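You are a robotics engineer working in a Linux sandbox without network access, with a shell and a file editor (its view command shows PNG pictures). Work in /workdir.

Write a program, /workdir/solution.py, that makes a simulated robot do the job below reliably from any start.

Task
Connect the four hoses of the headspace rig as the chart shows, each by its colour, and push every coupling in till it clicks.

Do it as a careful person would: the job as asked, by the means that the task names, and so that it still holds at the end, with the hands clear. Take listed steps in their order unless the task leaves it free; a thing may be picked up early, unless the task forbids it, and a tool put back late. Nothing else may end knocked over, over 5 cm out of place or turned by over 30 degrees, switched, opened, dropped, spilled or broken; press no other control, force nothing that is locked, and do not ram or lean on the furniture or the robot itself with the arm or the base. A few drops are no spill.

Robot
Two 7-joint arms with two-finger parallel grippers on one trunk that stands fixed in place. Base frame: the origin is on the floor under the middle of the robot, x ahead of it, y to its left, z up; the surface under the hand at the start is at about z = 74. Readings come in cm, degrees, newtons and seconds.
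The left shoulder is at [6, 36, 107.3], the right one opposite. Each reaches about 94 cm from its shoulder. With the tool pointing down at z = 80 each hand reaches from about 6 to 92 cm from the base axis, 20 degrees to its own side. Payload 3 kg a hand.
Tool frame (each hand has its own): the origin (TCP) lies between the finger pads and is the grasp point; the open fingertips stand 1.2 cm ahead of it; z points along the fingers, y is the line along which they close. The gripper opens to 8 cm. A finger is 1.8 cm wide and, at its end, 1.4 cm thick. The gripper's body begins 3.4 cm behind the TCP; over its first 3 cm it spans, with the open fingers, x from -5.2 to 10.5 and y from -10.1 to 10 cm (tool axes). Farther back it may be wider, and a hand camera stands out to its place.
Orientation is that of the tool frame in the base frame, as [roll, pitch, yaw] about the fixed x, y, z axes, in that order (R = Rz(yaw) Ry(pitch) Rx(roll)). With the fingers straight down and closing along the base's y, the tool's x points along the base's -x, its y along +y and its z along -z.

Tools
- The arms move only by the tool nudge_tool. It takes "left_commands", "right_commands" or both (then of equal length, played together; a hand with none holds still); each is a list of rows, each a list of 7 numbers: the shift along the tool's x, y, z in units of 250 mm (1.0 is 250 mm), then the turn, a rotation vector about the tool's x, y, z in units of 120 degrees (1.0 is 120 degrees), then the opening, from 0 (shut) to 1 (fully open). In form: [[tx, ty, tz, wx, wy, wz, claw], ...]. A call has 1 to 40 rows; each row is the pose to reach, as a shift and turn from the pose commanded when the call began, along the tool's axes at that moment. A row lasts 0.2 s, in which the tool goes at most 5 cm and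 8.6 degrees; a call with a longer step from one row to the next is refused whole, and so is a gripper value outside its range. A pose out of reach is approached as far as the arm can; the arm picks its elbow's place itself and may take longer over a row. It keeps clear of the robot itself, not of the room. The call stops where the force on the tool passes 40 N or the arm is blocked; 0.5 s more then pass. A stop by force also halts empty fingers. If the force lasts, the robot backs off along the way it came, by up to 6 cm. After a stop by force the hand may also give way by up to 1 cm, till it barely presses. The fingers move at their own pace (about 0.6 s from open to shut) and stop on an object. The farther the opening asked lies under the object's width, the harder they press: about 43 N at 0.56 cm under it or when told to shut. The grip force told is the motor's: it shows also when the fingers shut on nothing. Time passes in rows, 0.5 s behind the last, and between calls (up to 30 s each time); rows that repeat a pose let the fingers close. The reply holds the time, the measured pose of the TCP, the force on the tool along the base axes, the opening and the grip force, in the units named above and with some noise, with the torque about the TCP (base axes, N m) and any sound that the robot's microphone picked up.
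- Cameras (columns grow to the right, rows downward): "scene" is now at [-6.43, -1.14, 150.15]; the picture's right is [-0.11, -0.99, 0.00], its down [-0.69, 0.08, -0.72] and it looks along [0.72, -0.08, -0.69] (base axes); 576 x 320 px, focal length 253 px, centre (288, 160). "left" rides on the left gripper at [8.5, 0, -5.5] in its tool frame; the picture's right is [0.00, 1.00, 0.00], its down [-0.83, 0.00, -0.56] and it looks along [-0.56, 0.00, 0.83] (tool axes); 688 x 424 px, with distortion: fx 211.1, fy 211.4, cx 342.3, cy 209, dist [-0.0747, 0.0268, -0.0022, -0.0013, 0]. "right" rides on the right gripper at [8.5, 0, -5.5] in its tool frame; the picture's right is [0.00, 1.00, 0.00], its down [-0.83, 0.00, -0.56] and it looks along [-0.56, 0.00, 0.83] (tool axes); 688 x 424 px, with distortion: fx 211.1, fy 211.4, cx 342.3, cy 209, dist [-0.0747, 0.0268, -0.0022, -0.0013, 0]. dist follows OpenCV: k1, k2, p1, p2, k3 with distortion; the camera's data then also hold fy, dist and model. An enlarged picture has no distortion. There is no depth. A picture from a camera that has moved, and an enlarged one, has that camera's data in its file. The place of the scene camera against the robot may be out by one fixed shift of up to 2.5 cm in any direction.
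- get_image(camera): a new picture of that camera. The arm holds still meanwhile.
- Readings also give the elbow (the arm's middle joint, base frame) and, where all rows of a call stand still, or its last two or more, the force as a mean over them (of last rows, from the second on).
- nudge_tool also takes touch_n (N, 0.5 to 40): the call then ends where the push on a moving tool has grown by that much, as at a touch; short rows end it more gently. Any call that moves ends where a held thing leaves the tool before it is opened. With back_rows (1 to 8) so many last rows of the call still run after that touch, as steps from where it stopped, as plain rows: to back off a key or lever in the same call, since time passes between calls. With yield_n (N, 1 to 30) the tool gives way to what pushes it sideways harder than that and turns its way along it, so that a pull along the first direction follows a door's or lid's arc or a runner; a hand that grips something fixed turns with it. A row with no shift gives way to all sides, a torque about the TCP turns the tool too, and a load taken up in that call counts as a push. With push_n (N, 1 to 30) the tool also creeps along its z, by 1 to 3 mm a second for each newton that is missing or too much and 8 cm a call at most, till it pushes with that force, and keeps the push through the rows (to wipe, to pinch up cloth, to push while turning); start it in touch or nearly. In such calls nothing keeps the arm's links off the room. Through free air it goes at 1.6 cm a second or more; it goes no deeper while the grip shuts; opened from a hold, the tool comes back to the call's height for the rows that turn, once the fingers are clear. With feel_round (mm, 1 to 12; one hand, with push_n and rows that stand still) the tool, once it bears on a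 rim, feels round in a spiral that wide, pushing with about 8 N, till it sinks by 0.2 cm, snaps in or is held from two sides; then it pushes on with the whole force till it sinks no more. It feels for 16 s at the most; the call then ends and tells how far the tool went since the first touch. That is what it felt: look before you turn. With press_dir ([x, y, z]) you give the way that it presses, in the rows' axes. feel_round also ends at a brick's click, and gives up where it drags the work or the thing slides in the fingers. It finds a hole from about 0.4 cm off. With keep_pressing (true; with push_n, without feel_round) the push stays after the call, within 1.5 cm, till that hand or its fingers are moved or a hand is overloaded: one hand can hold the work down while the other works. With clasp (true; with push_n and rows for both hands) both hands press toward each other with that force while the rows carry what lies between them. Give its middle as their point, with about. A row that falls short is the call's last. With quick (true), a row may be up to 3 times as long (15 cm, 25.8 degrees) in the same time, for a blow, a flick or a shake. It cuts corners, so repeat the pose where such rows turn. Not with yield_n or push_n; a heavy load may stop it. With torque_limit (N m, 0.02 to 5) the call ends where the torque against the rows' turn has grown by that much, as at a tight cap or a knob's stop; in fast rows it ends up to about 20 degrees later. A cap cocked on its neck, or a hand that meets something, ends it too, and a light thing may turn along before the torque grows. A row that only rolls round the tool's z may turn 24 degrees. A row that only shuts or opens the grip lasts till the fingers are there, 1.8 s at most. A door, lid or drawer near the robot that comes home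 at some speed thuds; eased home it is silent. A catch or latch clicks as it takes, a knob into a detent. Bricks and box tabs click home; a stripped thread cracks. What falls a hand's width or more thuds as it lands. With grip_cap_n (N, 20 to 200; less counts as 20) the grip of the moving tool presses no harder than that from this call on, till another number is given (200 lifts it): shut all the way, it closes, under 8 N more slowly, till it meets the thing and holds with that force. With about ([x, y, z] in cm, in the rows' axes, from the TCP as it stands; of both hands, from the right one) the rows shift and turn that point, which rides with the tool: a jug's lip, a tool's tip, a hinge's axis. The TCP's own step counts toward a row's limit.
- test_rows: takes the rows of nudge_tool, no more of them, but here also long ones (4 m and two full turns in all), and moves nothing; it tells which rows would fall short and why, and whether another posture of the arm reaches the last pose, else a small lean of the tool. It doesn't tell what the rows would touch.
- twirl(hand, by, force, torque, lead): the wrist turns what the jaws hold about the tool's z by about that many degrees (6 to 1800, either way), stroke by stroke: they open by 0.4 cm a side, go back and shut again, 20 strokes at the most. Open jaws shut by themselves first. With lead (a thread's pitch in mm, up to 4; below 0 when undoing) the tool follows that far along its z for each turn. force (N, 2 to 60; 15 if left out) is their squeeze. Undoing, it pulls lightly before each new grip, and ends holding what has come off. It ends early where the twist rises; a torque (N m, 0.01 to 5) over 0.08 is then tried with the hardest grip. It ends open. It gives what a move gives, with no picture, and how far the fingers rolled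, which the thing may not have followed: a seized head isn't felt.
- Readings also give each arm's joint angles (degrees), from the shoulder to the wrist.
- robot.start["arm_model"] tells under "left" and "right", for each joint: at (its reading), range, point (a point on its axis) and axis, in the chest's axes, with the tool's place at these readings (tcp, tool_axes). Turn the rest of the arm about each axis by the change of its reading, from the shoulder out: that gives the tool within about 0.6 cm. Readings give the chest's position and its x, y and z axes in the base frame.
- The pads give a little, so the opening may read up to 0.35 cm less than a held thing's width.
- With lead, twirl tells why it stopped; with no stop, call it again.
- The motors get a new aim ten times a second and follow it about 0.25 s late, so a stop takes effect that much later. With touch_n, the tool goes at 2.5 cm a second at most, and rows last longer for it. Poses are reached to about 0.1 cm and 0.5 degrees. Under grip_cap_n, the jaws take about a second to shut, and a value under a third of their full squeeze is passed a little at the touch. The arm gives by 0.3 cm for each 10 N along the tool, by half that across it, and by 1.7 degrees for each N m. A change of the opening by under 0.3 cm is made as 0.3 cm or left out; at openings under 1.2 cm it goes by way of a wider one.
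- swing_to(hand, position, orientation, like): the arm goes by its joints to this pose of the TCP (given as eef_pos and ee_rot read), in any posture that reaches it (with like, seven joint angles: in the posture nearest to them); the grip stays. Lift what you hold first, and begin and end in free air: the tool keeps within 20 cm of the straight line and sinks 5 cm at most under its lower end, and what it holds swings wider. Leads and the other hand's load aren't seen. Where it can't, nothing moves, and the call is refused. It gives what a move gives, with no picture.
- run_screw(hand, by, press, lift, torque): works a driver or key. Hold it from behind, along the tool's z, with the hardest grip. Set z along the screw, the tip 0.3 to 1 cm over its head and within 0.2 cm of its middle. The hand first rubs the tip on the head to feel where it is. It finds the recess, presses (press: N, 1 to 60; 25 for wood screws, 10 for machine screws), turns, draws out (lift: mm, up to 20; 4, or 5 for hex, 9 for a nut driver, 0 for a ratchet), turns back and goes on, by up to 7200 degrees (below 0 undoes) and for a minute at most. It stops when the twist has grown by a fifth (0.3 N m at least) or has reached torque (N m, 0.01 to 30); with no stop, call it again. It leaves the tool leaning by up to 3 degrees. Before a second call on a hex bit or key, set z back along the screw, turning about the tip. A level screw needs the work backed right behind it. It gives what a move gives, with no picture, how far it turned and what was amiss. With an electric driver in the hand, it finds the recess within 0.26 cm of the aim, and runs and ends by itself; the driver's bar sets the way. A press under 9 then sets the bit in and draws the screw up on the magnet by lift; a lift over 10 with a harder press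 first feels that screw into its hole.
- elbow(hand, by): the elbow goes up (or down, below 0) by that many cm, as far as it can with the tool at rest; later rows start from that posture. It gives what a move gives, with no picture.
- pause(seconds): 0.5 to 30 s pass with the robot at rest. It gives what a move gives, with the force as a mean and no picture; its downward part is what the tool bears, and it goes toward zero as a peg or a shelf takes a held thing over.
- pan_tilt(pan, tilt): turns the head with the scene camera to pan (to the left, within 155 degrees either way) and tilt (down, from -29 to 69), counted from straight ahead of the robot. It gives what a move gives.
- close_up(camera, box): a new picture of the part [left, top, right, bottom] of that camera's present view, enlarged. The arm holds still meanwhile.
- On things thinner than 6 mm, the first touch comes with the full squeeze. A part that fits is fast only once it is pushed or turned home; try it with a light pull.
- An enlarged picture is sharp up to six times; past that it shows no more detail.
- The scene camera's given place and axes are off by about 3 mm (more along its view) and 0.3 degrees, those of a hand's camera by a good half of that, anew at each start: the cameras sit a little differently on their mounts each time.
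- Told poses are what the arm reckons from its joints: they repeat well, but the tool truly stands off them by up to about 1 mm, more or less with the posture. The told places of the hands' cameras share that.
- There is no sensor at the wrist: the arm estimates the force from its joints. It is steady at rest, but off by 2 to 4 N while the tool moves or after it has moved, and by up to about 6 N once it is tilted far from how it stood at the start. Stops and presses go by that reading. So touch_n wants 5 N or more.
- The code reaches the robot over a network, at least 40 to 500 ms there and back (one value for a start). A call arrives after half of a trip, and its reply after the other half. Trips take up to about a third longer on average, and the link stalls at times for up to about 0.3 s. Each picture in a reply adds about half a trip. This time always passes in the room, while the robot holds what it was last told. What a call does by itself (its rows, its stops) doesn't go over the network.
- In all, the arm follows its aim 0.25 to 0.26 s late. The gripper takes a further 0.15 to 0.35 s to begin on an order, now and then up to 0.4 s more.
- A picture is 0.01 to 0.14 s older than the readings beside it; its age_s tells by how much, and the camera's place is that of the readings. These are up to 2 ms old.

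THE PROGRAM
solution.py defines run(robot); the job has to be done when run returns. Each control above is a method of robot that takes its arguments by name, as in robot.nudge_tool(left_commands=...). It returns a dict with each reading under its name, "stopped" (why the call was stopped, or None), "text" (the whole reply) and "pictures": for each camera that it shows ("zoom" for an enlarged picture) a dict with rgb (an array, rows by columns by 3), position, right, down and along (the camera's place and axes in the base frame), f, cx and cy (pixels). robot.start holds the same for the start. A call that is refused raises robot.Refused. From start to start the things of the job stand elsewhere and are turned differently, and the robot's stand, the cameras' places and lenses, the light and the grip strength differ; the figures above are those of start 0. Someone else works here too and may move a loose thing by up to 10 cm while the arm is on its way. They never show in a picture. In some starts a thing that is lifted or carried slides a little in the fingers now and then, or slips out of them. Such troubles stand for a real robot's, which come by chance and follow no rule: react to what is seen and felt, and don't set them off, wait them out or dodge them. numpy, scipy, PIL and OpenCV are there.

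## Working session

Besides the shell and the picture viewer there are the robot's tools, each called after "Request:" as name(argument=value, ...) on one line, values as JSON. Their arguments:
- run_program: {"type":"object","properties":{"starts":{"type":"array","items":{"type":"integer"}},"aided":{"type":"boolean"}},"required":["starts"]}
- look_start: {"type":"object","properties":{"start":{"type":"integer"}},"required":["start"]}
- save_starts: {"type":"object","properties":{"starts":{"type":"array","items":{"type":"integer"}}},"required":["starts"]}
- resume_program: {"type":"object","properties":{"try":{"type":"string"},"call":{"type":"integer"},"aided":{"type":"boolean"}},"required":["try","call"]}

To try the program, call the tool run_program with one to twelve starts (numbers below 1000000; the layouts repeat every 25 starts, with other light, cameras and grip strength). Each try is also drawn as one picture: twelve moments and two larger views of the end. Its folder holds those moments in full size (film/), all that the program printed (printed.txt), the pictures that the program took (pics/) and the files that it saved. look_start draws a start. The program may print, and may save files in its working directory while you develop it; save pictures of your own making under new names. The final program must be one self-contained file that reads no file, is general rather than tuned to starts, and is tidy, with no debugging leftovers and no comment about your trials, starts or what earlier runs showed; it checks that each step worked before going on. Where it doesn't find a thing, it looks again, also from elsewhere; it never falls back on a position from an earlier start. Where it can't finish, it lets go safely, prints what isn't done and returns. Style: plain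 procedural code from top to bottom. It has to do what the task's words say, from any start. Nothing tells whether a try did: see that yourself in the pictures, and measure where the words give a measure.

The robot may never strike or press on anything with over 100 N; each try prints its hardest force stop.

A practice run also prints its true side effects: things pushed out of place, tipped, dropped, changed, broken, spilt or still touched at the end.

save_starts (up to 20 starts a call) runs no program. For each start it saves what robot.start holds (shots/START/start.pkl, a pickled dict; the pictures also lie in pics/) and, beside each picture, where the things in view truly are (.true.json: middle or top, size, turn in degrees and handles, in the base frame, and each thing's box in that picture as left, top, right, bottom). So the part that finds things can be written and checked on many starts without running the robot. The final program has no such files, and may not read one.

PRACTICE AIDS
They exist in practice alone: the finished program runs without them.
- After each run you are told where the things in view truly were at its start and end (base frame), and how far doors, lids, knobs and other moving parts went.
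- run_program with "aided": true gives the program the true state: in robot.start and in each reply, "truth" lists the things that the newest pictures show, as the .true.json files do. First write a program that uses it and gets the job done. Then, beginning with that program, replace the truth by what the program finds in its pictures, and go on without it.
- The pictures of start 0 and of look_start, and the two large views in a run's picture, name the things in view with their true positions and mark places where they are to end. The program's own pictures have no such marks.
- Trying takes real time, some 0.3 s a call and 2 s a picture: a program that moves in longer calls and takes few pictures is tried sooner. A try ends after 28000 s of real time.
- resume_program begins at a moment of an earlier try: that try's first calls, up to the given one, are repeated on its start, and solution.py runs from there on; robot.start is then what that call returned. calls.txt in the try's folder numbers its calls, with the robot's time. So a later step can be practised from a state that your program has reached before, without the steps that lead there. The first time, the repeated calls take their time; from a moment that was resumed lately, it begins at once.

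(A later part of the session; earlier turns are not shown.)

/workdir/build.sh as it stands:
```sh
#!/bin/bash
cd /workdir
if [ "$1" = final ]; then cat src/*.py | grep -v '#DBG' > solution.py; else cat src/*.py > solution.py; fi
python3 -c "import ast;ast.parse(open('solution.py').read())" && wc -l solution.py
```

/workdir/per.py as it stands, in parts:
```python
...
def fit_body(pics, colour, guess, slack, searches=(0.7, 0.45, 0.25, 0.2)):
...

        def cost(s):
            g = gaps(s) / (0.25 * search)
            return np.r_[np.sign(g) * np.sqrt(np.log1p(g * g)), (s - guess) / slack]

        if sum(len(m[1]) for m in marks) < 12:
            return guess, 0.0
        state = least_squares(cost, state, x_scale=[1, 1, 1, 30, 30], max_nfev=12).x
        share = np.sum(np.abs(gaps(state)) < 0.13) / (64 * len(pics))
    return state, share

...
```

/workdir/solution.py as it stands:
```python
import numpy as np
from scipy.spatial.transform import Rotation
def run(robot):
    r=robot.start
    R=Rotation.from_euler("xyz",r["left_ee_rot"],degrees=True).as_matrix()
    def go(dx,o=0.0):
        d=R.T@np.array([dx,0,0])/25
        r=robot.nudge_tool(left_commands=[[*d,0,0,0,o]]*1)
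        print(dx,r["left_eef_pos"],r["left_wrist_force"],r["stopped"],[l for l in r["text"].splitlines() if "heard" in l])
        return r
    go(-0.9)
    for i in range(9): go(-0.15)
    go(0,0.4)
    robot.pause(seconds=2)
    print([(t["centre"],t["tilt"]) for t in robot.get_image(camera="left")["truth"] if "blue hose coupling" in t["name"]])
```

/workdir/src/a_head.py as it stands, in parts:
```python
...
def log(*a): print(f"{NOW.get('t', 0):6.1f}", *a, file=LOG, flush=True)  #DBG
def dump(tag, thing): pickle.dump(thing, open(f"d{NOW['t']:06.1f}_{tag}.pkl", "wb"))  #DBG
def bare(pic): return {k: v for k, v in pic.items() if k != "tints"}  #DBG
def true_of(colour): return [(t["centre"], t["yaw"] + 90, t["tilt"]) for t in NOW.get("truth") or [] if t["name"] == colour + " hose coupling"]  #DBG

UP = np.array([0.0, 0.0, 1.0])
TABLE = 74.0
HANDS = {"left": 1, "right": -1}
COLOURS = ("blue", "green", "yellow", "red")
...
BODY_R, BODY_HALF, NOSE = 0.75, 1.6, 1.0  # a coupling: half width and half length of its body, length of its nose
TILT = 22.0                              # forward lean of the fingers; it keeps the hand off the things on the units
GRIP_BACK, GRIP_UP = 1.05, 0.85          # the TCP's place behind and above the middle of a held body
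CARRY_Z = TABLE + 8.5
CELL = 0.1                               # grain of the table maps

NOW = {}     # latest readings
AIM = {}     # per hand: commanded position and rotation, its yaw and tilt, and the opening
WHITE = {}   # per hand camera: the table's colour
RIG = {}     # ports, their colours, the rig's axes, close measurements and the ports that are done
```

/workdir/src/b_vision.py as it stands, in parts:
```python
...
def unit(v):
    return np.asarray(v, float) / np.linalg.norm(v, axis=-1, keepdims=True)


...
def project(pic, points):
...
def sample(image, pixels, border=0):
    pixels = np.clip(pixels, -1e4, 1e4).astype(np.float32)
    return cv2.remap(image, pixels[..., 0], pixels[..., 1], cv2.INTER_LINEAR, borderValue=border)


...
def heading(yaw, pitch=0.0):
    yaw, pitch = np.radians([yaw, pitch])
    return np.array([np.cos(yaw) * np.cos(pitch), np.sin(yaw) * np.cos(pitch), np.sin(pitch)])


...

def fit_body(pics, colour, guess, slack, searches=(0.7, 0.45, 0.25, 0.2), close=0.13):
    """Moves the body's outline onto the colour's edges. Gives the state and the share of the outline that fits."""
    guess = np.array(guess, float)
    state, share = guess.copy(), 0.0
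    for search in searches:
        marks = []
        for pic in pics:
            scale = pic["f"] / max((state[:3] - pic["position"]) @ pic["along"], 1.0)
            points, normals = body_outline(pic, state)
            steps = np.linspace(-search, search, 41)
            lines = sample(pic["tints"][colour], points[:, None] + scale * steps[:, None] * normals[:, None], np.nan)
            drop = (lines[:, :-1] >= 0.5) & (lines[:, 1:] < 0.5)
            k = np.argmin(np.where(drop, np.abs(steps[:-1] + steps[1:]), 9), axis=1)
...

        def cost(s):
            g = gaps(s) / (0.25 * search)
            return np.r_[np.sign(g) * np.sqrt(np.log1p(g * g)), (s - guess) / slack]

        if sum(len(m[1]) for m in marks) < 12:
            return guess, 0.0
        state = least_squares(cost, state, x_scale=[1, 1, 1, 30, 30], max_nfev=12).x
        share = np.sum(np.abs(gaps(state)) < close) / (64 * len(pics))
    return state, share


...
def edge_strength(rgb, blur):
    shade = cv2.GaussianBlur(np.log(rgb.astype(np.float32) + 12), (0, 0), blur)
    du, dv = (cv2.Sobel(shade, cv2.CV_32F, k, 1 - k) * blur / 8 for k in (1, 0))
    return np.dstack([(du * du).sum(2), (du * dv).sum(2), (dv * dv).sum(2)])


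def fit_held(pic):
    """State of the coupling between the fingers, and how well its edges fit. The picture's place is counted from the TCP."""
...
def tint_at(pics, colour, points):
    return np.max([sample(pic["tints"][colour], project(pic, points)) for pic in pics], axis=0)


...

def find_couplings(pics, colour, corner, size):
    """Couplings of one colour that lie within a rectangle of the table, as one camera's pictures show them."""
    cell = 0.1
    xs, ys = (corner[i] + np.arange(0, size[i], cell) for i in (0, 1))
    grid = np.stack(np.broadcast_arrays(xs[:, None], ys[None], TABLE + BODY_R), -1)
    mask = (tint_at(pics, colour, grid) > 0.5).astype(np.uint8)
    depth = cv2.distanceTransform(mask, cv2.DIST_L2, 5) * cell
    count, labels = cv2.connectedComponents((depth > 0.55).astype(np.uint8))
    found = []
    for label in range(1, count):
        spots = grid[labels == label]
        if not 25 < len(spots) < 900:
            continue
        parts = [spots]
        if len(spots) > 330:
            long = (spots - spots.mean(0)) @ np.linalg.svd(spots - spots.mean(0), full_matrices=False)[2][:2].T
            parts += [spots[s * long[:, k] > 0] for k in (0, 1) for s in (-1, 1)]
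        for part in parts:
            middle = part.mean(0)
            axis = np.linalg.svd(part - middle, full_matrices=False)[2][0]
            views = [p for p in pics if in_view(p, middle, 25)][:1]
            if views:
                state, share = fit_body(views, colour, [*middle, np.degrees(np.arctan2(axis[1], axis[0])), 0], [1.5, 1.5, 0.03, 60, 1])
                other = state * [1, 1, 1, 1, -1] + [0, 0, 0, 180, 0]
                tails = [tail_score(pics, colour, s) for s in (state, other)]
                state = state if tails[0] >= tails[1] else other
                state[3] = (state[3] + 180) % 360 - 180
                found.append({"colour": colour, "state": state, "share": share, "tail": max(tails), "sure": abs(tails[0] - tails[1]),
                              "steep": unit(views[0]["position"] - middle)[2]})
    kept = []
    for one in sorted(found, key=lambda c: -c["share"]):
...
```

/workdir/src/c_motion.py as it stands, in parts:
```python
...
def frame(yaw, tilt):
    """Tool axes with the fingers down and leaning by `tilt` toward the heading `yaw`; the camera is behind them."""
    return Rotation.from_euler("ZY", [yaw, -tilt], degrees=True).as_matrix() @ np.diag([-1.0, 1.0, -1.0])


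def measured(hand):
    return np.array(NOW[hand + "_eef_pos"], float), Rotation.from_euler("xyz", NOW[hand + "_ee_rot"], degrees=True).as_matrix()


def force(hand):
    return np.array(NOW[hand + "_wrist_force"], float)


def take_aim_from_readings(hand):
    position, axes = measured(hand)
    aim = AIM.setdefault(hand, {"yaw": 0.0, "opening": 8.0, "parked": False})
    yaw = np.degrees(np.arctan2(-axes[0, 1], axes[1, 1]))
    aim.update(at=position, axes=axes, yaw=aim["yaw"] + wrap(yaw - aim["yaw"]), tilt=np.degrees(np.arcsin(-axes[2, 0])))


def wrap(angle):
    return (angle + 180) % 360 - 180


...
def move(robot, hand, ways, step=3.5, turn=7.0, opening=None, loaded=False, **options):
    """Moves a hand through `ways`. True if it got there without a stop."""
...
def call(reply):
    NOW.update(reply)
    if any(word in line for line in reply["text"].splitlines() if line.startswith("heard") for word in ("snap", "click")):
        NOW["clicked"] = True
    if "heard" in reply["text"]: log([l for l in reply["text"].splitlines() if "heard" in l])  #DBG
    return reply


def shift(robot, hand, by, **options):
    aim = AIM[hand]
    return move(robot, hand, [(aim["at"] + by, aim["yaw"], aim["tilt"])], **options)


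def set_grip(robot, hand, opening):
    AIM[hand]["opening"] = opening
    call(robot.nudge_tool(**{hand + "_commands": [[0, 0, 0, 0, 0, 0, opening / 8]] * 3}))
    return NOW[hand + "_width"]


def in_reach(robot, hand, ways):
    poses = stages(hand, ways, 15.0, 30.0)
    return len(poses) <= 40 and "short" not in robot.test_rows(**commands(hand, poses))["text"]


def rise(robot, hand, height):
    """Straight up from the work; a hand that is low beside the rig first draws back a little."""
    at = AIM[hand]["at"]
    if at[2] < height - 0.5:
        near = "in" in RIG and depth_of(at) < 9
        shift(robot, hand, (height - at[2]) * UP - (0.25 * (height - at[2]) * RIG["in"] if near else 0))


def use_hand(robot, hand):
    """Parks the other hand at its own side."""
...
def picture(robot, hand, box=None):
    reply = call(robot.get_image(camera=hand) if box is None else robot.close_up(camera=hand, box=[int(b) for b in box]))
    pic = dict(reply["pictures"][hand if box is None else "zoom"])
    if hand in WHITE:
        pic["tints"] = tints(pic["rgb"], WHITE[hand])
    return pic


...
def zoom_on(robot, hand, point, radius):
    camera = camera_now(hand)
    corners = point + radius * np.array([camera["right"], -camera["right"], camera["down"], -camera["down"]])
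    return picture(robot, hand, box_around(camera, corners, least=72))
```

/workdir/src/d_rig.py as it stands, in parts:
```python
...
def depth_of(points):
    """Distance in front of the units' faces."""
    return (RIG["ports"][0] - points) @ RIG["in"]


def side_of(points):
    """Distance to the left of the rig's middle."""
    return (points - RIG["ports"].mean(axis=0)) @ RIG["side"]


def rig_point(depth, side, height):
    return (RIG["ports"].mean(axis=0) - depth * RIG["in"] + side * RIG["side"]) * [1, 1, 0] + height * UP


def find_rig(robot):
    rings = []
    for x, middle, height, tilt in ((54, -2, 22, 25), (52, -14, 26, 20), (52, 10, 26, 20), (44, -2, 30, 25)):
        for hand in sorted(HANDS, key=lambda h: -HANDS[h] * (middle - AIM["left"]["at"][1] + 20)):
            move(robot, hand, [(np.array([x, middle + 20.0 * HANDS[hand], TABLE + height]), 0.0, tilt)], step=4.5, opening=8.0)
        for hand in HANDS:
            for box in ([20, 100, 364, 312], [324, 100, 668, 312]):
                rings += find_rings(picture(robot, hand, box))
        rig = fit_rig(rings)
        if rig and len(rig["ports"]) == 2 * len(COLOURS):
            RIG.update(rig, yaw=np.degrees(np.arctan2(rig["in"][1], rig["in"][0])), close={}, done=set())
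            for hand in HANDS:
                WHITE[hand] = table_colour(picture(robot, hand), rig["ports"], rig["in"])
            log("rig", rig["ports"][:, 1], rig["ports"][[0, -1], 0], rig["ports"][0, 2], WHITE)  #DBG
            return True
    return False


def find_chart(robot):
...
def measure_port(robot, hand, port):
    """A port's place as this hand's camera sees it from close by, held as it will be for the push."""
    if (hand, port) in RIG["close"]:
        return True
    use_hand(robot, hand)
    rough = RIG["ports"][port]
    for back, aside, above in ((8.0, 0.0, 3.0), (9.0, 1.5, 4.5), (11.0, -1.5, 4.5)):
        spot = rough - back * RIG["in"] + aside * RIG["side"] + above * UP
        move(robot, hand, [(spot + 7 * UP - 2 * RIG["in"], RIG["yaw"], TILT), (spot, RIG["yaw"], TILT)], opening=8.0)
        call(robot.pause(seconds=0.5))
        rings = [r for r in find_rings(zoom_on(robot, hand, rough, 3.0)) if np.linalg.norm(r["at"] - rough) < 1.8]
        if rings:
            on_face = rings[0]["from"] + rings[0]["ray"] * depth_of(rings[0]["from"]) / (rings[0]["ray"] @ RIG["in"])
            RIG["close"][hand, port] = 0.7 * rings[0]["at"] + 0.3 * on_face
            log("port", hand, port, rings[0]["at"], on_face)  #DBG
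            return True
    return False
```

```bash
cd /workdir && cp -r src tmp/src_v1 && python3 - <<'EOF'
s=open('src/b_vision.py').read()
s=s.replace('''    cell = 0.1
    xs, ys = (corner[i] + np.arange(0, size[i], cell) for i in (0, 1))
    grid = np.stack(np.broadcast_arrays(xs[:, None], ys[None], TABLE + BODY_R), -1)
    mask = (tint_at(pics, colour, grid) > 0.5).astype(np.uint8)
    depth = cv2.distanceTransform(mask, cv2.DIST_L2, 5) * cell
''','''    grid = table["grid"]
    mask = table["masks"][colour].astype(np.uint8)
    mask |= cv2.morphologyEx(mask, cv2.MORPH_CLOSE, disc(0.6)) & table["coloured"]
    depth = cv2.distanceTransform(mask, cv2.DIST_L2, 5) * CELL
''')
s=s.replace('''def find_couplings(pics, colour, corner, size):
    """Couplings of one colour that lie within a rectangle of the table, as one camera's pictures show them."""''','''def disc(radius):
    return cv2.getStructuringElement(cv2.MORPH_ELLIPSE, (2 * int(round(radius / CELL)) + 1,) * 2)


def find_couplings(pics, table, colour):
    """Couplings of one colour on a map of the table, fitted to the pictures that the map was made from."""''')
s=s.replace("fit_body(views, colour, [*middle, np","fit_body(views, colour, [*middle[:2], TABLE + BODY_R, np")
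s=s.replace('''def fit_body(pics, colour, guess, slack, searches=(0.7, 0.45, 0.25, 0.2), close=0.13):''','''def fit_body(pics, colour, guess, slack):''')
s=s.replace("for search in searches:","for search in (0.7, 0.45, 0.25, 0.2):").replace("np.abs(gaps(state)) < close)","np.abs(gaps(state)) < 0.13)")
open('src/b_vision.py','w').write(s)

s=open('src/d_rig.py').read()
s=s.replace('''0.7 * rings[0]["at"] + 0.3 * on_face''','''0.8 * rings[0]["at"] + 0.2 * on_face''')
s=s.replace('''close={}, done=set())''','''close={}, done=set(), failures=[0] * len(rig["ports"]))''')
open('src/d_rig.py','w').write(s)
EOF
cat > src/e_table.py <<'EOF'


# ---------------------------------------------------------------- what lies on the table

def hover(robot, hand, depth, side, height):
    """Holds a hand so that its camera stands `height` above a place on the table."""
    tilt = -10.0
    at = rig_point(depth, side, TABLE + height) - frame(RIG["yaw"], tilt) @ AIM[hand]["camera"]["position"]
    rise(robot, hand, TABLE + 18)
    move(robot, hand, [(at, RIG["yaw"], tilt)], step=4.5, opening=8.0)


def table_map(pics, corner, size):
    """A rectangle of the table as from straight above: where each hose colour shows, and the distance to solid things."""
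    xs, ys = (corner[i] + np.arange(0, size[i], CELL) for i in (0, 1))
    grid = np.stack(np.broadcast_arrays(xs[:, None], ys[None], TABLE + 0.6), -1)
    depth, side = depth_of(grid), side_of(grid)
    pixels = [project(pic, grid) for pic in pics]
    masks = {c: (np.max([sample(pic["tints"][c], at) for pic, at in zip(pics, pixels)], axis=0) > 0.5) & (depth > -1) for c in COLOURS}
    coloured = np.any(list(masks.values()), axis=0).astype(np.uint8)
    bulky = cv2.morphologyEx(cv2.morphologyEx(coloured, cv2.MORPH_CLOSE, disc(0.4)), cv2.MORPH_OPEN, disc(1.6))
    edges = sample(edge_strength(pics[-1]["rgb"], 1.2), pixels[-1])[..., ::2].sum(axis=2) > 0.06 ** 2
    foreign = (bulky > 0) | (edges & (cv2.dilate(coloured & ~bulky, disc(1.8)) == 0))
    solid = (foreign & (np.abs(side) > side_of(RIG["ports"][0]) + 6)) | (depth < 0.3)
    for port in RIG["done"]:
        solid |= (depth < 4.2) & (np.abs(side - side_of(RIG["ports"][port])) < 0.9)
    shown = sample(pics[-1]["rgb"], pixels[-1])[..., ::-1] * np.where(solid[..., None], [0.5, 0.5, 1.0], 1.0)  #DBG
    table = {"corner": np.array(corner[:2]), "grid": grid, "masks": masks, "coloured": coloured, "solid": distance_map(solid)}
    table["shown"] = shown.astype(np.uint8)  #DBG
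    return table


def distance_map(mask):
    """Distance to the mask's cells, below zero inside it."""
    mask = mask.astype(np.uint8)
    return CELL * (cv2.distanceTransform(1 - mask, cv2.DIST_L2, 5) - cv2.distanceTransform(mask, cv2.DIST_L2, 5))


def look_up(table, layer, points, border):
    return sample(layer, ((points[..., :2] - table["corner"]) / CELL)[..., ::-1], border)


def room(table, layer, at, yaw, *patches):
    """Least value of a distance map under rectangles (back, front, right, left) that ride with the hand."""
    least = 9.0
    for back, front, right, left in patches:
        ahead, aside = np.meshgrid(np.linspace(back, front, int((front - back) / 0.3) + 2), np.linspace(right, left, int((left - right) / 0.3) + 2))
        least = min(least, look_up(table, layer, at + ahead[..., None] * heading(yaw) + aside[..., None] * heading(yaw + 90), 9.0).min())
    return float(least)


def hand_room(table, at, yaw, tilt):
    lean = tilt / TILT
    return room(table, table["solid"], at, yaw, (-4.0 - 2 * lean, 2.2 - 1.4 * lean, -10.2, 10.2), (-13.0, 5.4 - 2.4 * lean, -2.5, 2.5))


def crossings(table):
    """Pairs (lower, upper) of hoses that cross: the upper one shows in a gap between two pieces of the lower."""
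    pairs = set()
    for lower in COLOURS:
        count, labels, stats, _ = cv2.connectedComponentsWithStats(table["masks"][lower].astype(np.uint8))
        pieces = [cv2.dilate((labels == k).astype(np.uint8), disc(0.6)) for k in range(1, count) if stats[k, 4] > 40]
        if len(pieces) > 1:
            gaps = np.sum(pieces, axis=0) > 1
            pairs |= {(lower, upper) for upper in COLOURS if upper != lower and (gaps & table["masks"][upper]).sum() > 8}
    return pairs


def open_ports(colour):
    return [port for port, c in enumerate(RIG["colours"]) if c == colour and port not in RIG["done"]]


def seat_shown(pics, port):
    """Share of a coupling's place at this port that shows the port's colour."""
    back, up = np.meshgrid(np.linspace(0.9, 2.9, 9), np.linspace(-0.3, 0.3, 3))
    points = RIG["ports"][port] - back[..., None] * RIG["in"] + up[..., None] * RIG["side"]
    return (tint_at(pics, RIG["colours"][port], points) > 0.3).mean()


def loose_couplings(pics, table, colour):
    """This colour's couplings on the map, but for those in a port and for things that have no hose."""
    camera = pics[0]["position"]
    seats = [RIG["ports"][port] - BODY_HALF * RIG["in"] for port in RIG["done"] if RIG["colours"][port] == colour]
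    return [c for c in find_couplings(pics, table, colour)
            if depth_of(c["state"][:3]) > 0.3
            and (c["tail"] > 0.25 or (c["share"] > 0.7 and abs(side_of(c["state"][:3])) < side_of(RIG["ports"][0]) + 10))
            and all(np.linalg.norm(np.cross(seat - camera, unit(c["state"][:3] - camera))) > 1.3 for seat in seats)]


def survey(robot, depth, spread, height):
    """Looks down with both hands. Gives the loose couplings, the crossings, the ports that hold a coupling and the maps."""
    for hand in sorted(HANDS, key=lambda h: AIM[h]["parked"]):
        hover(robot, hand, depth, spread * HANDS[hand], height)
    scene = {"loose": [], "under": set(), "seated": set(), "tables": {}}
    found = []
    for hand in HANDS:
        pics = [picture(robot, hand, [130, 0, 558, 264]), picture(robot, hand)]
        dump("survey_" + hand, [bare(p) for p in pics])  #DBG
        table = scene["tables"][hand] = table_map(pics, pics[0]["position"][:2] - [0.45 * height, 1.25 * height], (0.45 * height + depth + 1, 2.5 * height))
        found += [c for colour in COLOURS if open_ports(colour) for c in loose_couplings(pics, table, colour)]
        scene["under"] |= crossings(table)
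        scene["seated"] |= {port for port in range(len(RIG["ports"])) if seat_shown(pics, port) > 0.6}
        log("  seats", hand, np.array([seat_shown(pics, port) for port in range(8)]))  #DBG
    cv2.imwrite(f"map{NOW['t']:06.1f}_s.jpg", np.hstack([t["shown"][::-1, ::-1][:, c] for t, c in zip(scene["tables"].values(), (slice(0, int((1.25 * height + spread) / CELL)), slice(int((1.25 * height - spread) / CELL), None)))]))  #DBG
    for one in sorted(found, key=lambda c: -(c["share"] + c["steep"] + 0.3 * c["tail"])):
        same = [c for c in scene["loose"] if c["colour"] == one["colour"]]
        if len(same) < len(open_ports(one["colour"])) and all(np.linalg.norm(c["state"][:3] - one["state"][:3]) > 2.0 for c in same):
            scene["loose"].append(one)
    log("survey", " ".join(f"{c['colour'][0]}({c['state'][0]:.0f},{c['state'][1]:.0f},{c['state'][3]:.0f}){c['share']:.1f}/{c['sure']:.1f}" for c in scene["loose"]), "under", [a[0] + b[0] for a, b in scene["under"]], "seated", scene["seated"])  #DBG
    return scene


def trace(table, coupling):
    """Places half a centimetre apart from a coupling's middle on along its hose, each with the heading toward the coupling."""
    ink = cv2.GaussianBlur(table["masks"][coupling["colour"]].astype(np.float32), (0, 0), 0.15 / CELL)
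    line = [(coupling["state"][:3] - 0.5 * k * heading(coupling["state"][3]), coupling["state"][3]) for k in range(6)]
    turns = np.linspace(-14, 14, 9)
    missed = 0
    while len(line) < 28 and missed < 5:
        at, yaw = line[-1]
        ahead = at - np.linspace(0.5, 1.5, 5)[:, None, None] * np.array([heading(yaw + turn) for turn in turns])
        scores = look_up(table, ink, ahead, 0).mean(axis=0) - 0.003 * np.abs(turns)
        missed = missed + 1 if scores.max() < 0.3 else 0
        yaw = yaw if missed else yaw + turns[np.argmax(scores)]
        line.append((at - 0.5 * heading(yaw), yaw))
    return line[:len(line) - missed]


def hands_for(*ys):
    """The hands, first the one on whose side these places lie."""
    return sorted(HANDS, key=lambda hand: -HANDS[hand] * sum(ys))


def inspect(robot, coupling, port):
    """Looks at a coupling from straight above. Gives it anew with its hose and the room around it, or None."""
    spot, colour = coupling["state"][:3], coupling["colour"]
    hand = hands_for(spot[1], np.clip(RIG["ports"][port][1], -12, 12))[0]
    use_hand(robot, hand)
    hover(robot, hand, max(depth_of(spot) + 3, 12), side_of(spot), 29.0)
    pics = [zoom_on(robot, hand, spot, 9.0), picture(robot, hand)]
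    dump("inspect_" + hand, [bare(p) for p in pics])  #DBG
    table = table_map(pics, spot[:2] - 22, (44, 44))
    near = [c for c in loose_couplings(pics, table, colour) if np.linalg.norm(c["state"][:3] - spot) < 2.5]
    if not near:
        log("inspect: none", colour, spot)  #DBG
        return None
    coupling = min(near, key=lambda c: np.linalg.norm(c["state"][:3] - spot))
    line = trace(table, coupling)
    itself = np.zeros_like(table["coloured"])
    for k, (at, yaw) in enumerate([(line[0][0] + ahead * heading(line[0][1]), 0) for ahead in (1.0, 0.5)] + line):
        row, column = np.round((at[:2] - table["corner"]) / CELL).astype(int)
        cv2.circle(itself, (int(column), int(row)), int((1.4 if k < 6 else 0.9) / CELL), 1, -1)
        cv2.circle(table["shown"], (int(column), int(row)), 1, (255, 255, 255), -1)  #DBG
    others = np.any([mask & ~((itself > 0) & (c == colour)) for c, mask in table["masks"].items()], axis=0)
    table["hoses"] = distance_map(cv2.morphologyEx(others.astype(np.uint8), cv2.MORPH_OPEN, disc(0.1)))
    cv2.imwrite(f"map{NOW['t']:06.1f}_i.jpg", (table["shown"] * np.where(table["hoses"][..., None] < 0, 0.4, 1.0))[::-1, ::-1].astype(np.uint8))  #DBG
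    log("inspect", colour, coupling["state"], f"{coupling['share']:.2f} {coupling['sure']:.2f}", true_of(colour))  #DBG
    return dict(coupling, table=table, line=line)


def grasp_at(table, at, along, twist, tilt, thickness, slack):
    """A grip on something that runs toward the heading `along`, with the room that it leaves to fingers and hand."""
    yaw = RIG["yaw"] + wrap(along + twist - RIG["yaw"])
    opening = (thickness + 1.8 * abs(np.sin(np.radians(twist)))) / abs(np.cos(np.radians(twist))) + slack
    lead = 0.4 * tilt / TILT
    at = np.r_[(at - lead * heading(yaw))[:2], TABLE + 1.3 + (BODY_R + GRIP_UP - 1.3) * tilt / TILT]
    return {"at": at, "yaw": yaw, "tilt": tilt, "opening": opening, "twist": twist, "hand": hand_room(table, at, yaw, tilt),
            "fingers": room(table, table["hoses"], at, yaw, (lead - 1.0, lead + 1.0, -opening / 2 - 1.4, opening / 2 + 1.4))}


def body_grasp(coupling):
    """The grip on the rear of the body that leaves most room, or None; the jaws may be turned against it, as they set it straight."""
    table, middle, along = coupling["table"], coupling["state"][:3], coupling["state"][3]
    options = []
    for twist, back, slack in itertools.product((0, -10, 10, -20, 20, -30, 30), GRIP_BACK + np.array([0, 0.25, -0.25]), (1.5, 0.9)):
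        at = middle - (back - 0.4) * heading(along)
        grasp = grasp_at(table, at, along, twist, TILT, 2 * BODY_R, slack)
        if grasp["hand"] > 0.2 and room(table, table["hoses"], at, along, (-0.9, 0.9, -0.55, 0.55)) > 0:
            score = 6 * min(grasp["fingers"], 0.4) + 6 * min(grasp["hand"], 0.6) - abs(twist) / 25 - abs(back - GRIP_BACK) + 0.4 * slack
            options.append(dict(grasp, score=score, back=back, along=along))
    return max(options, key=lambda o: o["score"], default=None)


def hose_grasps(coupling):
    """Upright grips along a coupling's hose, either way round, the best first and no two alike."""
    options = []
    for k, (at, along) in enumerate(coupling["line"]):
        for turn, twist in itertools.product((0, 180), (0, -25, 25, -50, 50)):
            grasp = grasp_at(coupling["table"], at, along, turn + twist, 0.0, 0.7, 1.7)
            if k >= 8 and grasp["hand"] > 0.4 and abs(grasp["yaw"] - RIG["yaw"]) < 125:
                score = 6 * min(grasp["fingers"], 0.4) - 0.12 * k - abs(twist) / 25 - turn / 150
                options.append(dict(grasp, score=score, back=0.5 * k, along=along))
    kept = []
    for one in sorted(options, key=lambda o: -o["score"]):
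        if all(abs(one["back"] - o["back"]) > 2 or abs(one["yaw"] - o["yaw"]) > 40 for o in kept):
            kept.append(one)
    return kept


def free_spots(scene, hand, port):
    """Places in front of the rig for this port's coupling: clear of other hoses, near the port, within its hose's length."""
    colour = RIG["colours"][port]
    anchors = [RIG["ports"][p] for p in RIG["done"] if RIG["colours"][p] == colour]
    clear = {h: distance_map(table["coloured"] & ~table["masks"][colour]) for h, table in scene["tables"].items()}
    spots = []
    for depth, side in itertools.product(np.arange(14.0, 27, 3), np.arange(-30.0, 31, 2.5)):
        spot = rig_point(depth, side, TABLE)
        if HANDS[hand] * spot[1] > -13 and all(np.linalg.norm(spot - a) < 33 for a in anchors):
            seen_by = hands_for(side)[0]
            free = room(scene["tables"][seen_by], clear[seen_by], spot, RIG["yaw"], (-2.5, 1.0, -2.9, 2.9))
            spots.append((2 * min(free, 1.5) - 0.1 * abs(side - side_of(RIG["ports"][port])) - 0.08 * depth, spot))
    return [spot for _, spot in sorted(spots, key=lambda s: -s[0])]
EOF
cat > src/f_work.py <<'EOF'


# ---------------------------------------------------------------- taking a coupling and moving it aside

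def approach(grasp):
    at, yaw, tilt = grasp["at"], grasp["yaw"], grasp["tilt"]
    lead = at + 17 * UP - max(0.0, 15 - depth_of(at)) * RIG["in"]
    return [(lead, yaw, tilt), (at + 6 * UP, yaw, tilt), (at, yaw, tilt)]


def choose_hand(robot, ways):
    """A hand that reaches all of these poses, with the other one parked, or None."""
    for hand in hands_for(ways[0][0][1], ways[-1][0][1]):
        if all(HANDS[hand] * at[1] > -32 for at, _, _ in ways):
            use_hand(robot, hand)
            if in_reach(robot, hand, ways):
                return hand
    return None


def close_on(robot, hand, at, yaw, tilt):
    """Lowers the open fingers, which may come to rest on a hose, and shuts them. Gives the width held."""
    move(robot, hand, [(at + 2.5 * UP, yaw, tilt)], step=1.5)
    if not move(robot, hand, [(at, yaw, tilt)], step=0.3, touch_n=7.0):
        if measured(hand)[0][2] > at[2] + 0.65:
            return 0.0
    width = set_grip(robot, hand, 0.0)
    log("grip", width, measured(hand)[0], force(hand))  #DBG
    return width


def holds_body(hand):
    return AIM[hand]["opening"] == 0 and 1.2 < NOW[hand + "_width"] < 1.68


def take(robot, hand, coupling, grasp):
    """Grips a coupling where it lies. True if the fingers hold its body."""
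    state = coupling["state"]
    if not move(robot, hand, approach(grasp)[:-1], opening=grasp["opening"]):
        return False
    seen, share = fit_body([zoom_on(robot, hand, state[:3], 3.5)], coupling["colour"], state, [0.5, 0.5, 0.1, 10, 2])
    across = heading(state[3] + 90)
    log("above", seen, f"{share:.2f}")  #DBG
    if share < 0.3 or np.linalg.norm(seen[:3] - state[:3]) > 1.3:
        return False
    aside = np.clip((seen[:3] - state[:3]) @ across, -0.5, 0.5) * (share > 0.5)
    close_on(robot, hand, grasp["at"] + aside * across, grasp["yaw"], grasp["tilt"])
    if not holds_body(hand):
        let_go(robot, hand, grasp["opening"])
    return holds_body(hand)


def let_go(robot, hand, opening=2.8):
    set_grip(robot, hand, opening)
    take_aim_from_readings(hand)
    shift(robot, hand, 3 * UP, step=1.0)
    rise(robot, hand, CARRY_Z + 3)


def draw_out(robot, hand, coupling, grasp):
    """Draws a gripped coupling or hose back along itself, from under whatever lies across it further ahead."""
    table = coupling["table"]
    points = [coupling["state"][:3] + ahead * heading(coupling["state"][3]) for ahead in np.arange(2.5, 0, -0.5)]
    points += [at for at, _ in coupling["line"][:int(grasp["back"] / 0.5)]]
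    crossed = np.flatnonzero(look_up(table, table["hoses"], np.array([points]), 9.0)[0] < 0.3)
    length = min(0.5 * crossed[-1] + 2.5, 12.0) if len(crossed) else 0.0
    back = -heading(grasp["along"])
    while length > 0 and hand_room(table, AIM[hand]["at"] + length * back, grasp["yaw"], grasp["tilt"]) < 0.3:
        length -= 1.0
    log("draw out", length)  #DBG
    if length > 0:
        shift(robot, hand, 0.4 * UP)
        shift(robot, hand, length * back, step=0.5, touch_n=10.0)


def lay_aside(robot, hand, scene, port, grasp):
    """Lays what the hand holds on a free place in front of the rig, with the coupling turned toward it as far as may be."""
    aim = AIM[hand]
    backward = abs(wrap(grasp["twist"])) > 90
    yaw = RIG["yaw"] + (np.copysign(110.0, aim["yaw"] - RIG["yaw"]) if backward else 0.0)
    start = np.r_[aim["at"][:2], CARRY_Z] - max(0.0, 7 - depth_of(aim["at"])) * RIG["in"]
    places = [spot - grasp["back"] * heading(yaw + 180 * backward) + CARRY_Z * UP - TABLE * UP for spot in free_spots(scene, hand, port)]
    for place in [p for p in places if depth_of(p) > 14.5][:8]:
        ways = [(start, aim["yaw"], aim["tilt"]), (place, aim["yaw"], grasp["tilt"]), (place, yaw, grasp["tilt"])]
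        if in_reach(robot, hand, ways):
            log("lay aside", place, yaw)  #DBG
            move(robot, hand, ways, step=2.0, turn=6.0, touch_n=CARRY_N)
            break
    if NOW[hand + "_width"] > 0.2:
        shift(robot, hand, -max(0.0, 6 - depth_of(aim["at"])) * RIG["in"], step=0.5, touch_n=CARRY_N)
        shift(robot, hand, (grasp["at"][2] + 0.4 - aim["at"][2]) * UP, step=0.4, touch_n=7.0)
    let_go(robot, hand)


def pull_free(robot, scene, coupling, port):
    """Moves a coupling that can't be gripped where it lies by its hose. True if anything was tried."""
    grasps = hose_grasps(coupling)[:6]
    skip = min(RIG["failures"][port] // 2, len(grasps) - 1)
    for grasp in grasps[skip:] + grasps[:skip]:
        hand = choose_hand(robot, approach(grasp))
        log("hose grasp", hand, {k: np.round(v, 1).tolist() for k, v in grasp.items()})  #DBG
        if hand is not None and move(robot, hand, approach(grasp)[:-1], opening=grasp["opening"]):
            if close_on(robot, hand, grasp["at"], grasp["yaw"], grasp["tilt"]) > 0.15:
                draw_out(robot, hand, coupling, grasp)
                lay_aside(robot, hand, scene, port, grasp)
            else:
                let_go(robot, hand, grasp["opening"])
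            return True
    return False


# ---------------------------------------------------------------- plugging

def held_state(robot, hand):
    """The held coupling's state, counted from the TCP of a hand with no yaw and the usual tilt. None if it is not seen."""
    if not holds_body(hand):
        return None
    position, axes = measured(hand)
    level = frame(0, TILT) @ axes.T
    pic = zoom_on(robot, hand, position + level.T @ [GRIP_BACK, 0, -GRIP_UP], 2.4)
    pic.update(position=level @ (pic["position"] - position), **{k: level @ pic[k] for k in ("right", "down", "along")})
    dump("held_" + hand, (bare(pic), WHITE[hand]))  #DBG
    state, score = fit_held(pic)
    log("held", state, f"{score:.2f}", "w", NOW[hand + "_width"], "tcp", position)  #DBG
    return state if score > 0.42 else None


def push_pose(hand, port, held):
    """Where the hand is, and how it leans, when the coupling that it holds is home in this port."""
    tilt = TILT - held[4]
    turn = frame(RIG["yaw"], tilt) @ frame(0, TILT).T
    nose = held[:3] + (BODY_HALF + NOSE) * heading(0, held[4])
    return RIG["close"].get((hand, port), RIG["ports"][port]) + NOSE * RIG["in"] - turn @ nose, tilt


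def sits_well(hand, port, held):
    """True if the hand stays clear of the rig and the table when it pushes the coupling home as it is held."""
    if held is None:
        return False
    home, tilt = push_pose(hand, port, held)
    overhang = 5.2 * np.cos(np.radians(tilt)) - 4.2 * np.sin(np.radians(tilt)) - depth_of(home)
    log("  overhang", f"{overhang:.2f} depth {depth_of(home):.2f}")  #DBG
    return overhang < 1.25 and depth_of(home) > 1.8 and tilt < 38


def carry_ways(at, yaw, home):
    """From above a place on the table to the front of a port, high enough to pass over plugged hoses."""
    start = np.r_[at[:2], CARRY_Z]
    over = np.r_[(home - 6.0 * RIG["in"])[:2], CARRY_Z]
    ways = [(start, yaw, TILT), (over, RIG["yaw"], TILT), (home - 3.0 * RIG["in"], RIG["yaw"], TILT)]
    if abs(yaw - RIG["yaw"]) > 25:
        lane = start + (over - start) * min(0.5, 6 / np.linalg.norm(over - start))
        lane = lane - max(0.0, (12 if abs(yaw - RIG["yaw"]) < 75 else 15) - depth_of(lane)) * RIG["in"]
        ways[1:1] = [(start - max(0.0, depth_of(lane) - depth_of(start)) * RIG["in"], yaw, TILT), (lane, RIG["yaw"] + np.clip(yaw - RIG["yaw"], -20, 20), TILT)]
    return ways


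def push_home(robot, hand, home, tilt):
    """Pushes along the port's axis in small steps, giving way sideways, till it clicks. True if it then bears a light pull."""
    inward, yaw = RIG["in"], RIG["yaw"]
    move(robot, hand, [(home - (NOSE + 0.5) * inward, yaw, tilt)], step=0.5, touch_n=8.0)
    rest, touch, depth = force(hand), None, -0.5
    NOW["clicked"] = False
    while depth < 2.6 and not NOW["clicked"] and holds_body(hand):
        went = move(robot, hand, [(home + depth * inward, yaw, tilt)], step=0.2, loaded=True)
        load = force(hand) - rest
        push, gone = -load @ inward, (measured(hand)[0] - home) @ inward
        log("  push", f"{depth:.2f} {gone:.2f}", load, measured(hand)[0] - home, NOW["clicked"])  #DBG
        if touch and push > touch[0] + 10 and gone < touch[1] + 0.06 and not NOW["clicked"]:
            break
        if not went or np.linalg.norm(force(hand)) > 37:
            break
        touch = touch or ((push, gone) if push > 4 else None)
        sideways = load + push * inward
        home = home + 0.02 * sideways * max(0.0, 1 - 2.0 / (np.linalg.norm(sideways) + 1e-6))
        depth += 0.35 if push < 20 else 0.2 if push < 29 else 0.1
    pressed = measured(hand)[0]
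    move(robot, hand, [(pressed - 0.3 * inward, yaw, tilt)], step=0.4, loaded=True)
    log("  pull", f"{(pressed - measured(hand)[0]) @ inward:.2f}", force(hand) - rest)  #DBG
    return holds_body(hand) and (pressed - measured(hand)[0]) @ inward < 0.15


def insert(robot, hand, port):
    """Pushes the held coupling into the port in front of it, aiming a little differently after each miss."""
    for aside, above in ((0, 0), (0, 0), (0, 0.25), (0, -0.25), (0.25, 0), (-0.25, 0)):
        held = held_state(robot, hand)
        if not sits_well(hand, port, held):
            return False
        home, tilt = push_pose(hand, port, held)
        home = home + aside * RIG["side"] + above * UP
        if push_home(robot, hand, home, tilt):
            let_go(robot, hand)
            RIG["done"].add(port)
            log("DONE", port)  #DBG
            return True
        move(robot, hand, [(home - 3.0 * RIG["in"], RIG["yaw"], tilt)], step=0.5, touch_n=15.0)
    return False


def usual_home(port):
    return RIG["ports"][port] - (BODY_HALF + GRIP_BACK) * RIG["in"] + GRIP_UP * UP


def plug(robot, scene, coupling, grasp, port):
    """Takes a coupling to its port and plugs it, or else lays it where that will be easier. True if anything was tried."""
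    home = usual_home(port)
    hand = choose_hand(robot, approach(grasp) + carry_ways(grasp["at"], grasp["yaw"], home) + [(home + RIG["in"], RIG["yaw"], TILT)])
    direct = hand is not None and measure_port(robot, hand, port)
    hand = hand or choose_hand(robot, approach(grasp))
    log("hand", hand, direct)  #DBG
    if hand is None:
        return False
    if take(robot, hand, coupling, grasp):
        draw_out(robot, hand, coupling, grasp)
        ways = carry_ways(AIM[hand]["at"], grasp["yaw"], home)
        if not (direct and move(robot, hand, ways, step=2.0, turn=6.0, touch_n=CARRY_N) and insert(robot, hand, port)):
            lay_aside(robot, hand, scene, port, grasp)
    return True


def press_in(robot, scene, port):
    """Grips a coupling that hangs in its port and has not been felt to hold, and pushes it home."""
    grasp = {"at": usual_home(port) - 0.4 * RIG["in"], "yaw": RIG["yaw"], "tilt": TILT, "twist": 0.0, "back": GRIP_BACK}
    hand = choose_hand(robot, approach(grasp))
    if hand is not None and move(robot, hand, approach(grasp)[:-1], opening=3.2):
        close_on(robot, hand, grasp["at"] - 0.2 * UP, grasp["yaw"], TILT)
        if not holds_body(hand):
            let_go(robot, hand)
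        elif not insert(robot, hand, port):
            lay_aside(robot, hand, scene, port, dict(grasp, at=np.r_[grasp["at"][:2], TABLE + BODY_R + GRIP_UP]))


# ---------------------------------------------------------------- the job

def pairings(loose, colour):
    """This hose's loose couplings with their ports, left to left so that it does not cross itself; the leading end first."""
    ends = sorted((c for c in loose if c["colour"] == colour), key=lambda c: -side_of(c["state"][:3]))
    ports = open_ports(colour)
    if len(ends) < len(ports):
        return [(c, min(ports, key=lambda p: abs(side_of(RIG["ports"][p]) - side_of(c["state"][:3])))) for c in ends]
    pairs = list(zip(ends, ports))
    leftward = sum(side_of(RIG["ports"][p]) - side_of(c["state"][:3]) for c, p in pairs) > 0
    return pairs if leftward else pairs[::-1]


def hose_order(scene):
    """The order in which the fewest couplings end up beneath a plugged hose and the fewest hoses are pulled from under another."""
    def cost(order):
        total = sum(100 * k for k, colour in enumerate(order) if len(open_ports(colour)) == 1)
        for first, later in itertools.combinations(order, 2):
            span = [side_of(RIG["ports"][p]) for p, c in enumerate(RIG["colours"]) if c == first]
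            total += 12 * ((first, later) in scene["under"] and (later, first) not in scene["under"])
            for coupling, port in pairings(scene["loose"], later):
                at = coupling["state"][:3]
                if min(span) - 3 < side_of(at) < max(span) + 3 and depth_of(at) < 24:
                    total += 8 + abs(side_of(RIG["ports"][port]) - side_of(at))
        return total
    return min(itertools.permutations([c for c in COLOURS if open_ports(c)]), key=cost)


def next_step(robot, scene):
    """Plugs one coupling, or frees one if none can be gripped. False if there is nothing to try."""
    pairs = [pair for colour in hose_order(scene) for pair in pairings(scene["loose"], colour)]
    log("order", [c["colour"][0] + str(p) for c, p in pairs], RIG["failures"])  #DBG
    stuck = []
    for coupling, port in sorted(pairs, key=lambda pair: RIG["failures"][pair[1]] // 3):
        coupling = inspect(robot, coupling, port)
        if coupling is None:
            continue
        grasp = body_grasp(coupling) if RIG["failures"][port] % 3 != 2 else None
        log("grasp port", port, grasp and {k: np.round(v, 1).tolist() for k, v in grasp.items()})  #DBG
        if grasp and (grasp["fingers"] > 0 or len(open_ports(coupling["colour"])) == 1):
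            if plug(robot, scene, coupling, grasp, port):
                RIG["failures"][port] += port not in RIG["done"]
                return True
            grasp = None
        stuck.append((coupling, grasp, port))
        if len(stuck) == 3 or len(open_ports(coupling["colour"])) == 1:
            break
    for coupling, grasp, port in sorted(stuck, key=lambda s: s[1] is None):
        if (grasp and plug(robot, scene, coupling, grasp, port)) or pull_free(robot, scene, coupling, port):
            RIG["failures"][port] += port not in RIG["done"]
            return True
    return False


def connect_all(robot):
    idle = 0
    for _ in range(40):
        scene = survey(robot, *VIEWS[idle])
        if idle == 0 and not RIG["done"] <= scene["seated"]:
            RIG["done"] &= scene["seated"] | survey(robot, *VIEWS[1])["seated"]
            scene = survey(robot, *VIEWS[0])
        if len(RIG["done"]) == len(RIG["ports"]):
            return
        hanging = [port for port in scene["seated"] - RIG["done"] if RIG["failures"][port] < 6
                   and len(pairings(scene["loose"], RIG["colours"][port])) < len(open_ports(RIG["colours"][port]))]
        if hanging:
            log("hanging", hanging)  #DBG
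            RIG["failures"][hanging[0]] += 1
            press_in(robot, scene, hanging[0])
        idle = 0 if hanging or next_step(robot, scene) else idle + 1
        if idle == len(VIEWS):
            return
        if NOW["t"] > LIMIT: return  #DBG


def clear_hands(robot):
    for hand in HANDS:
        take_aim_from_readings(hand)
        if AIM[hand]["opening"] == 0:
            shift(robot, hand, -max(0.0, 6 - depth_of(AIM[hand]["at"])) * RIG["in"], step=0.5, touch_n=CARRY_N)
            shift(robot, hand, (TABLE + 2.0 - AIM[hand]["at"][2]) * UP, step=0.4, touch_n=7.0)
            let_go(robot, hand)
    for hand in sorted(HANDS, key=lambda h: -AIM[h]["at"][2]):
        use_hand(robot, hand)


def run(robot):
    for store in (NOW, AIM, WHITE, RIG):
        store.clear()
    call(robot.start)
    if NOW["t"] > 0: return resume(robot)  #DBG
    for hand in HANDS:
        take_aim_from_readings(hand)
        position, axes = measured(hand)
        pic = robot.start["pictures"][hand]
        AIM[hand]["camera"] = dict(pic, position=axes.T @ (pic["position"] - position), **{k: axes.T @ pic[k] for k in ("right", "down", "along")})
    try:
        if find_rig(robot) and find_chart(robot):
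            connect_all(robot)
    except robot.Refused as refusal:
        print("Stopped:", refusal)
    clear_hands(robot)
    if "colours" not in RIG:
        print("Not done: the rig or its chart was not found.")
    elif len(RIG["done"]) < len(RIG["ports"]):
        print("Not done:", ", ".join(f"{c} coupling of port {p + 1} from the left" for p, c in enumerate(RIG["colours"]) if p not in RIG["done"]))
    else:
        print("All four hoses are connected; every coupling clicked in and bore a light pull.")
    print("failures", RIG.get("failures"))  #DBG
def resume(robot):  #DBG
    import glob  #DBG
    state = pickle.load(open("/workdir/tmp/resume.pkl", "rb"))  #DBG
    for store, saved in zip((AIM, WHITE, RIG), state): store.update(saved)  #DBG
    for hand in HANDS: take_aim_from_readings(hand)  #DBG
    connect_all(robot); clear_hands(robot); print(RIG["done"], RIG["failures"])  #DBG
EOF
python3 - <<'EOF'
s=open('/workdir/src/a_head.py').read()
s=s.replace('''CELL = 0.1  ''','''CARRY_N = 10.0                           # a hose that pulls harder than this ends a carry
VIEWS = ((25, 19, 34), (15, 15, 28), (38, 24, 36), (22, 38, 34))  # hand cameras over the table: from the rig, from its middle, height
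LIMIT = 900  #DBG
CELL = 0.1  ''')
open('/workdir/src/a_head.py','w').write(s)
s=open('/workdir/src/f_work.py').read()
s=s.replace('''        scene = survey(robot, *VIEWS[idle])
''','''        dump("state", (AIM, WHITE, RIG))  #DBG
        scene = survey(robot, *VIEWS[idle])
''')
open('/workdir/src/f_work.py','w').write(s)
EOF
./build.sh; python3 -m pyflakes solution.py 2>&1 | head
```

```text
1157 solution.py
python3.13: No module named pyflakes
```

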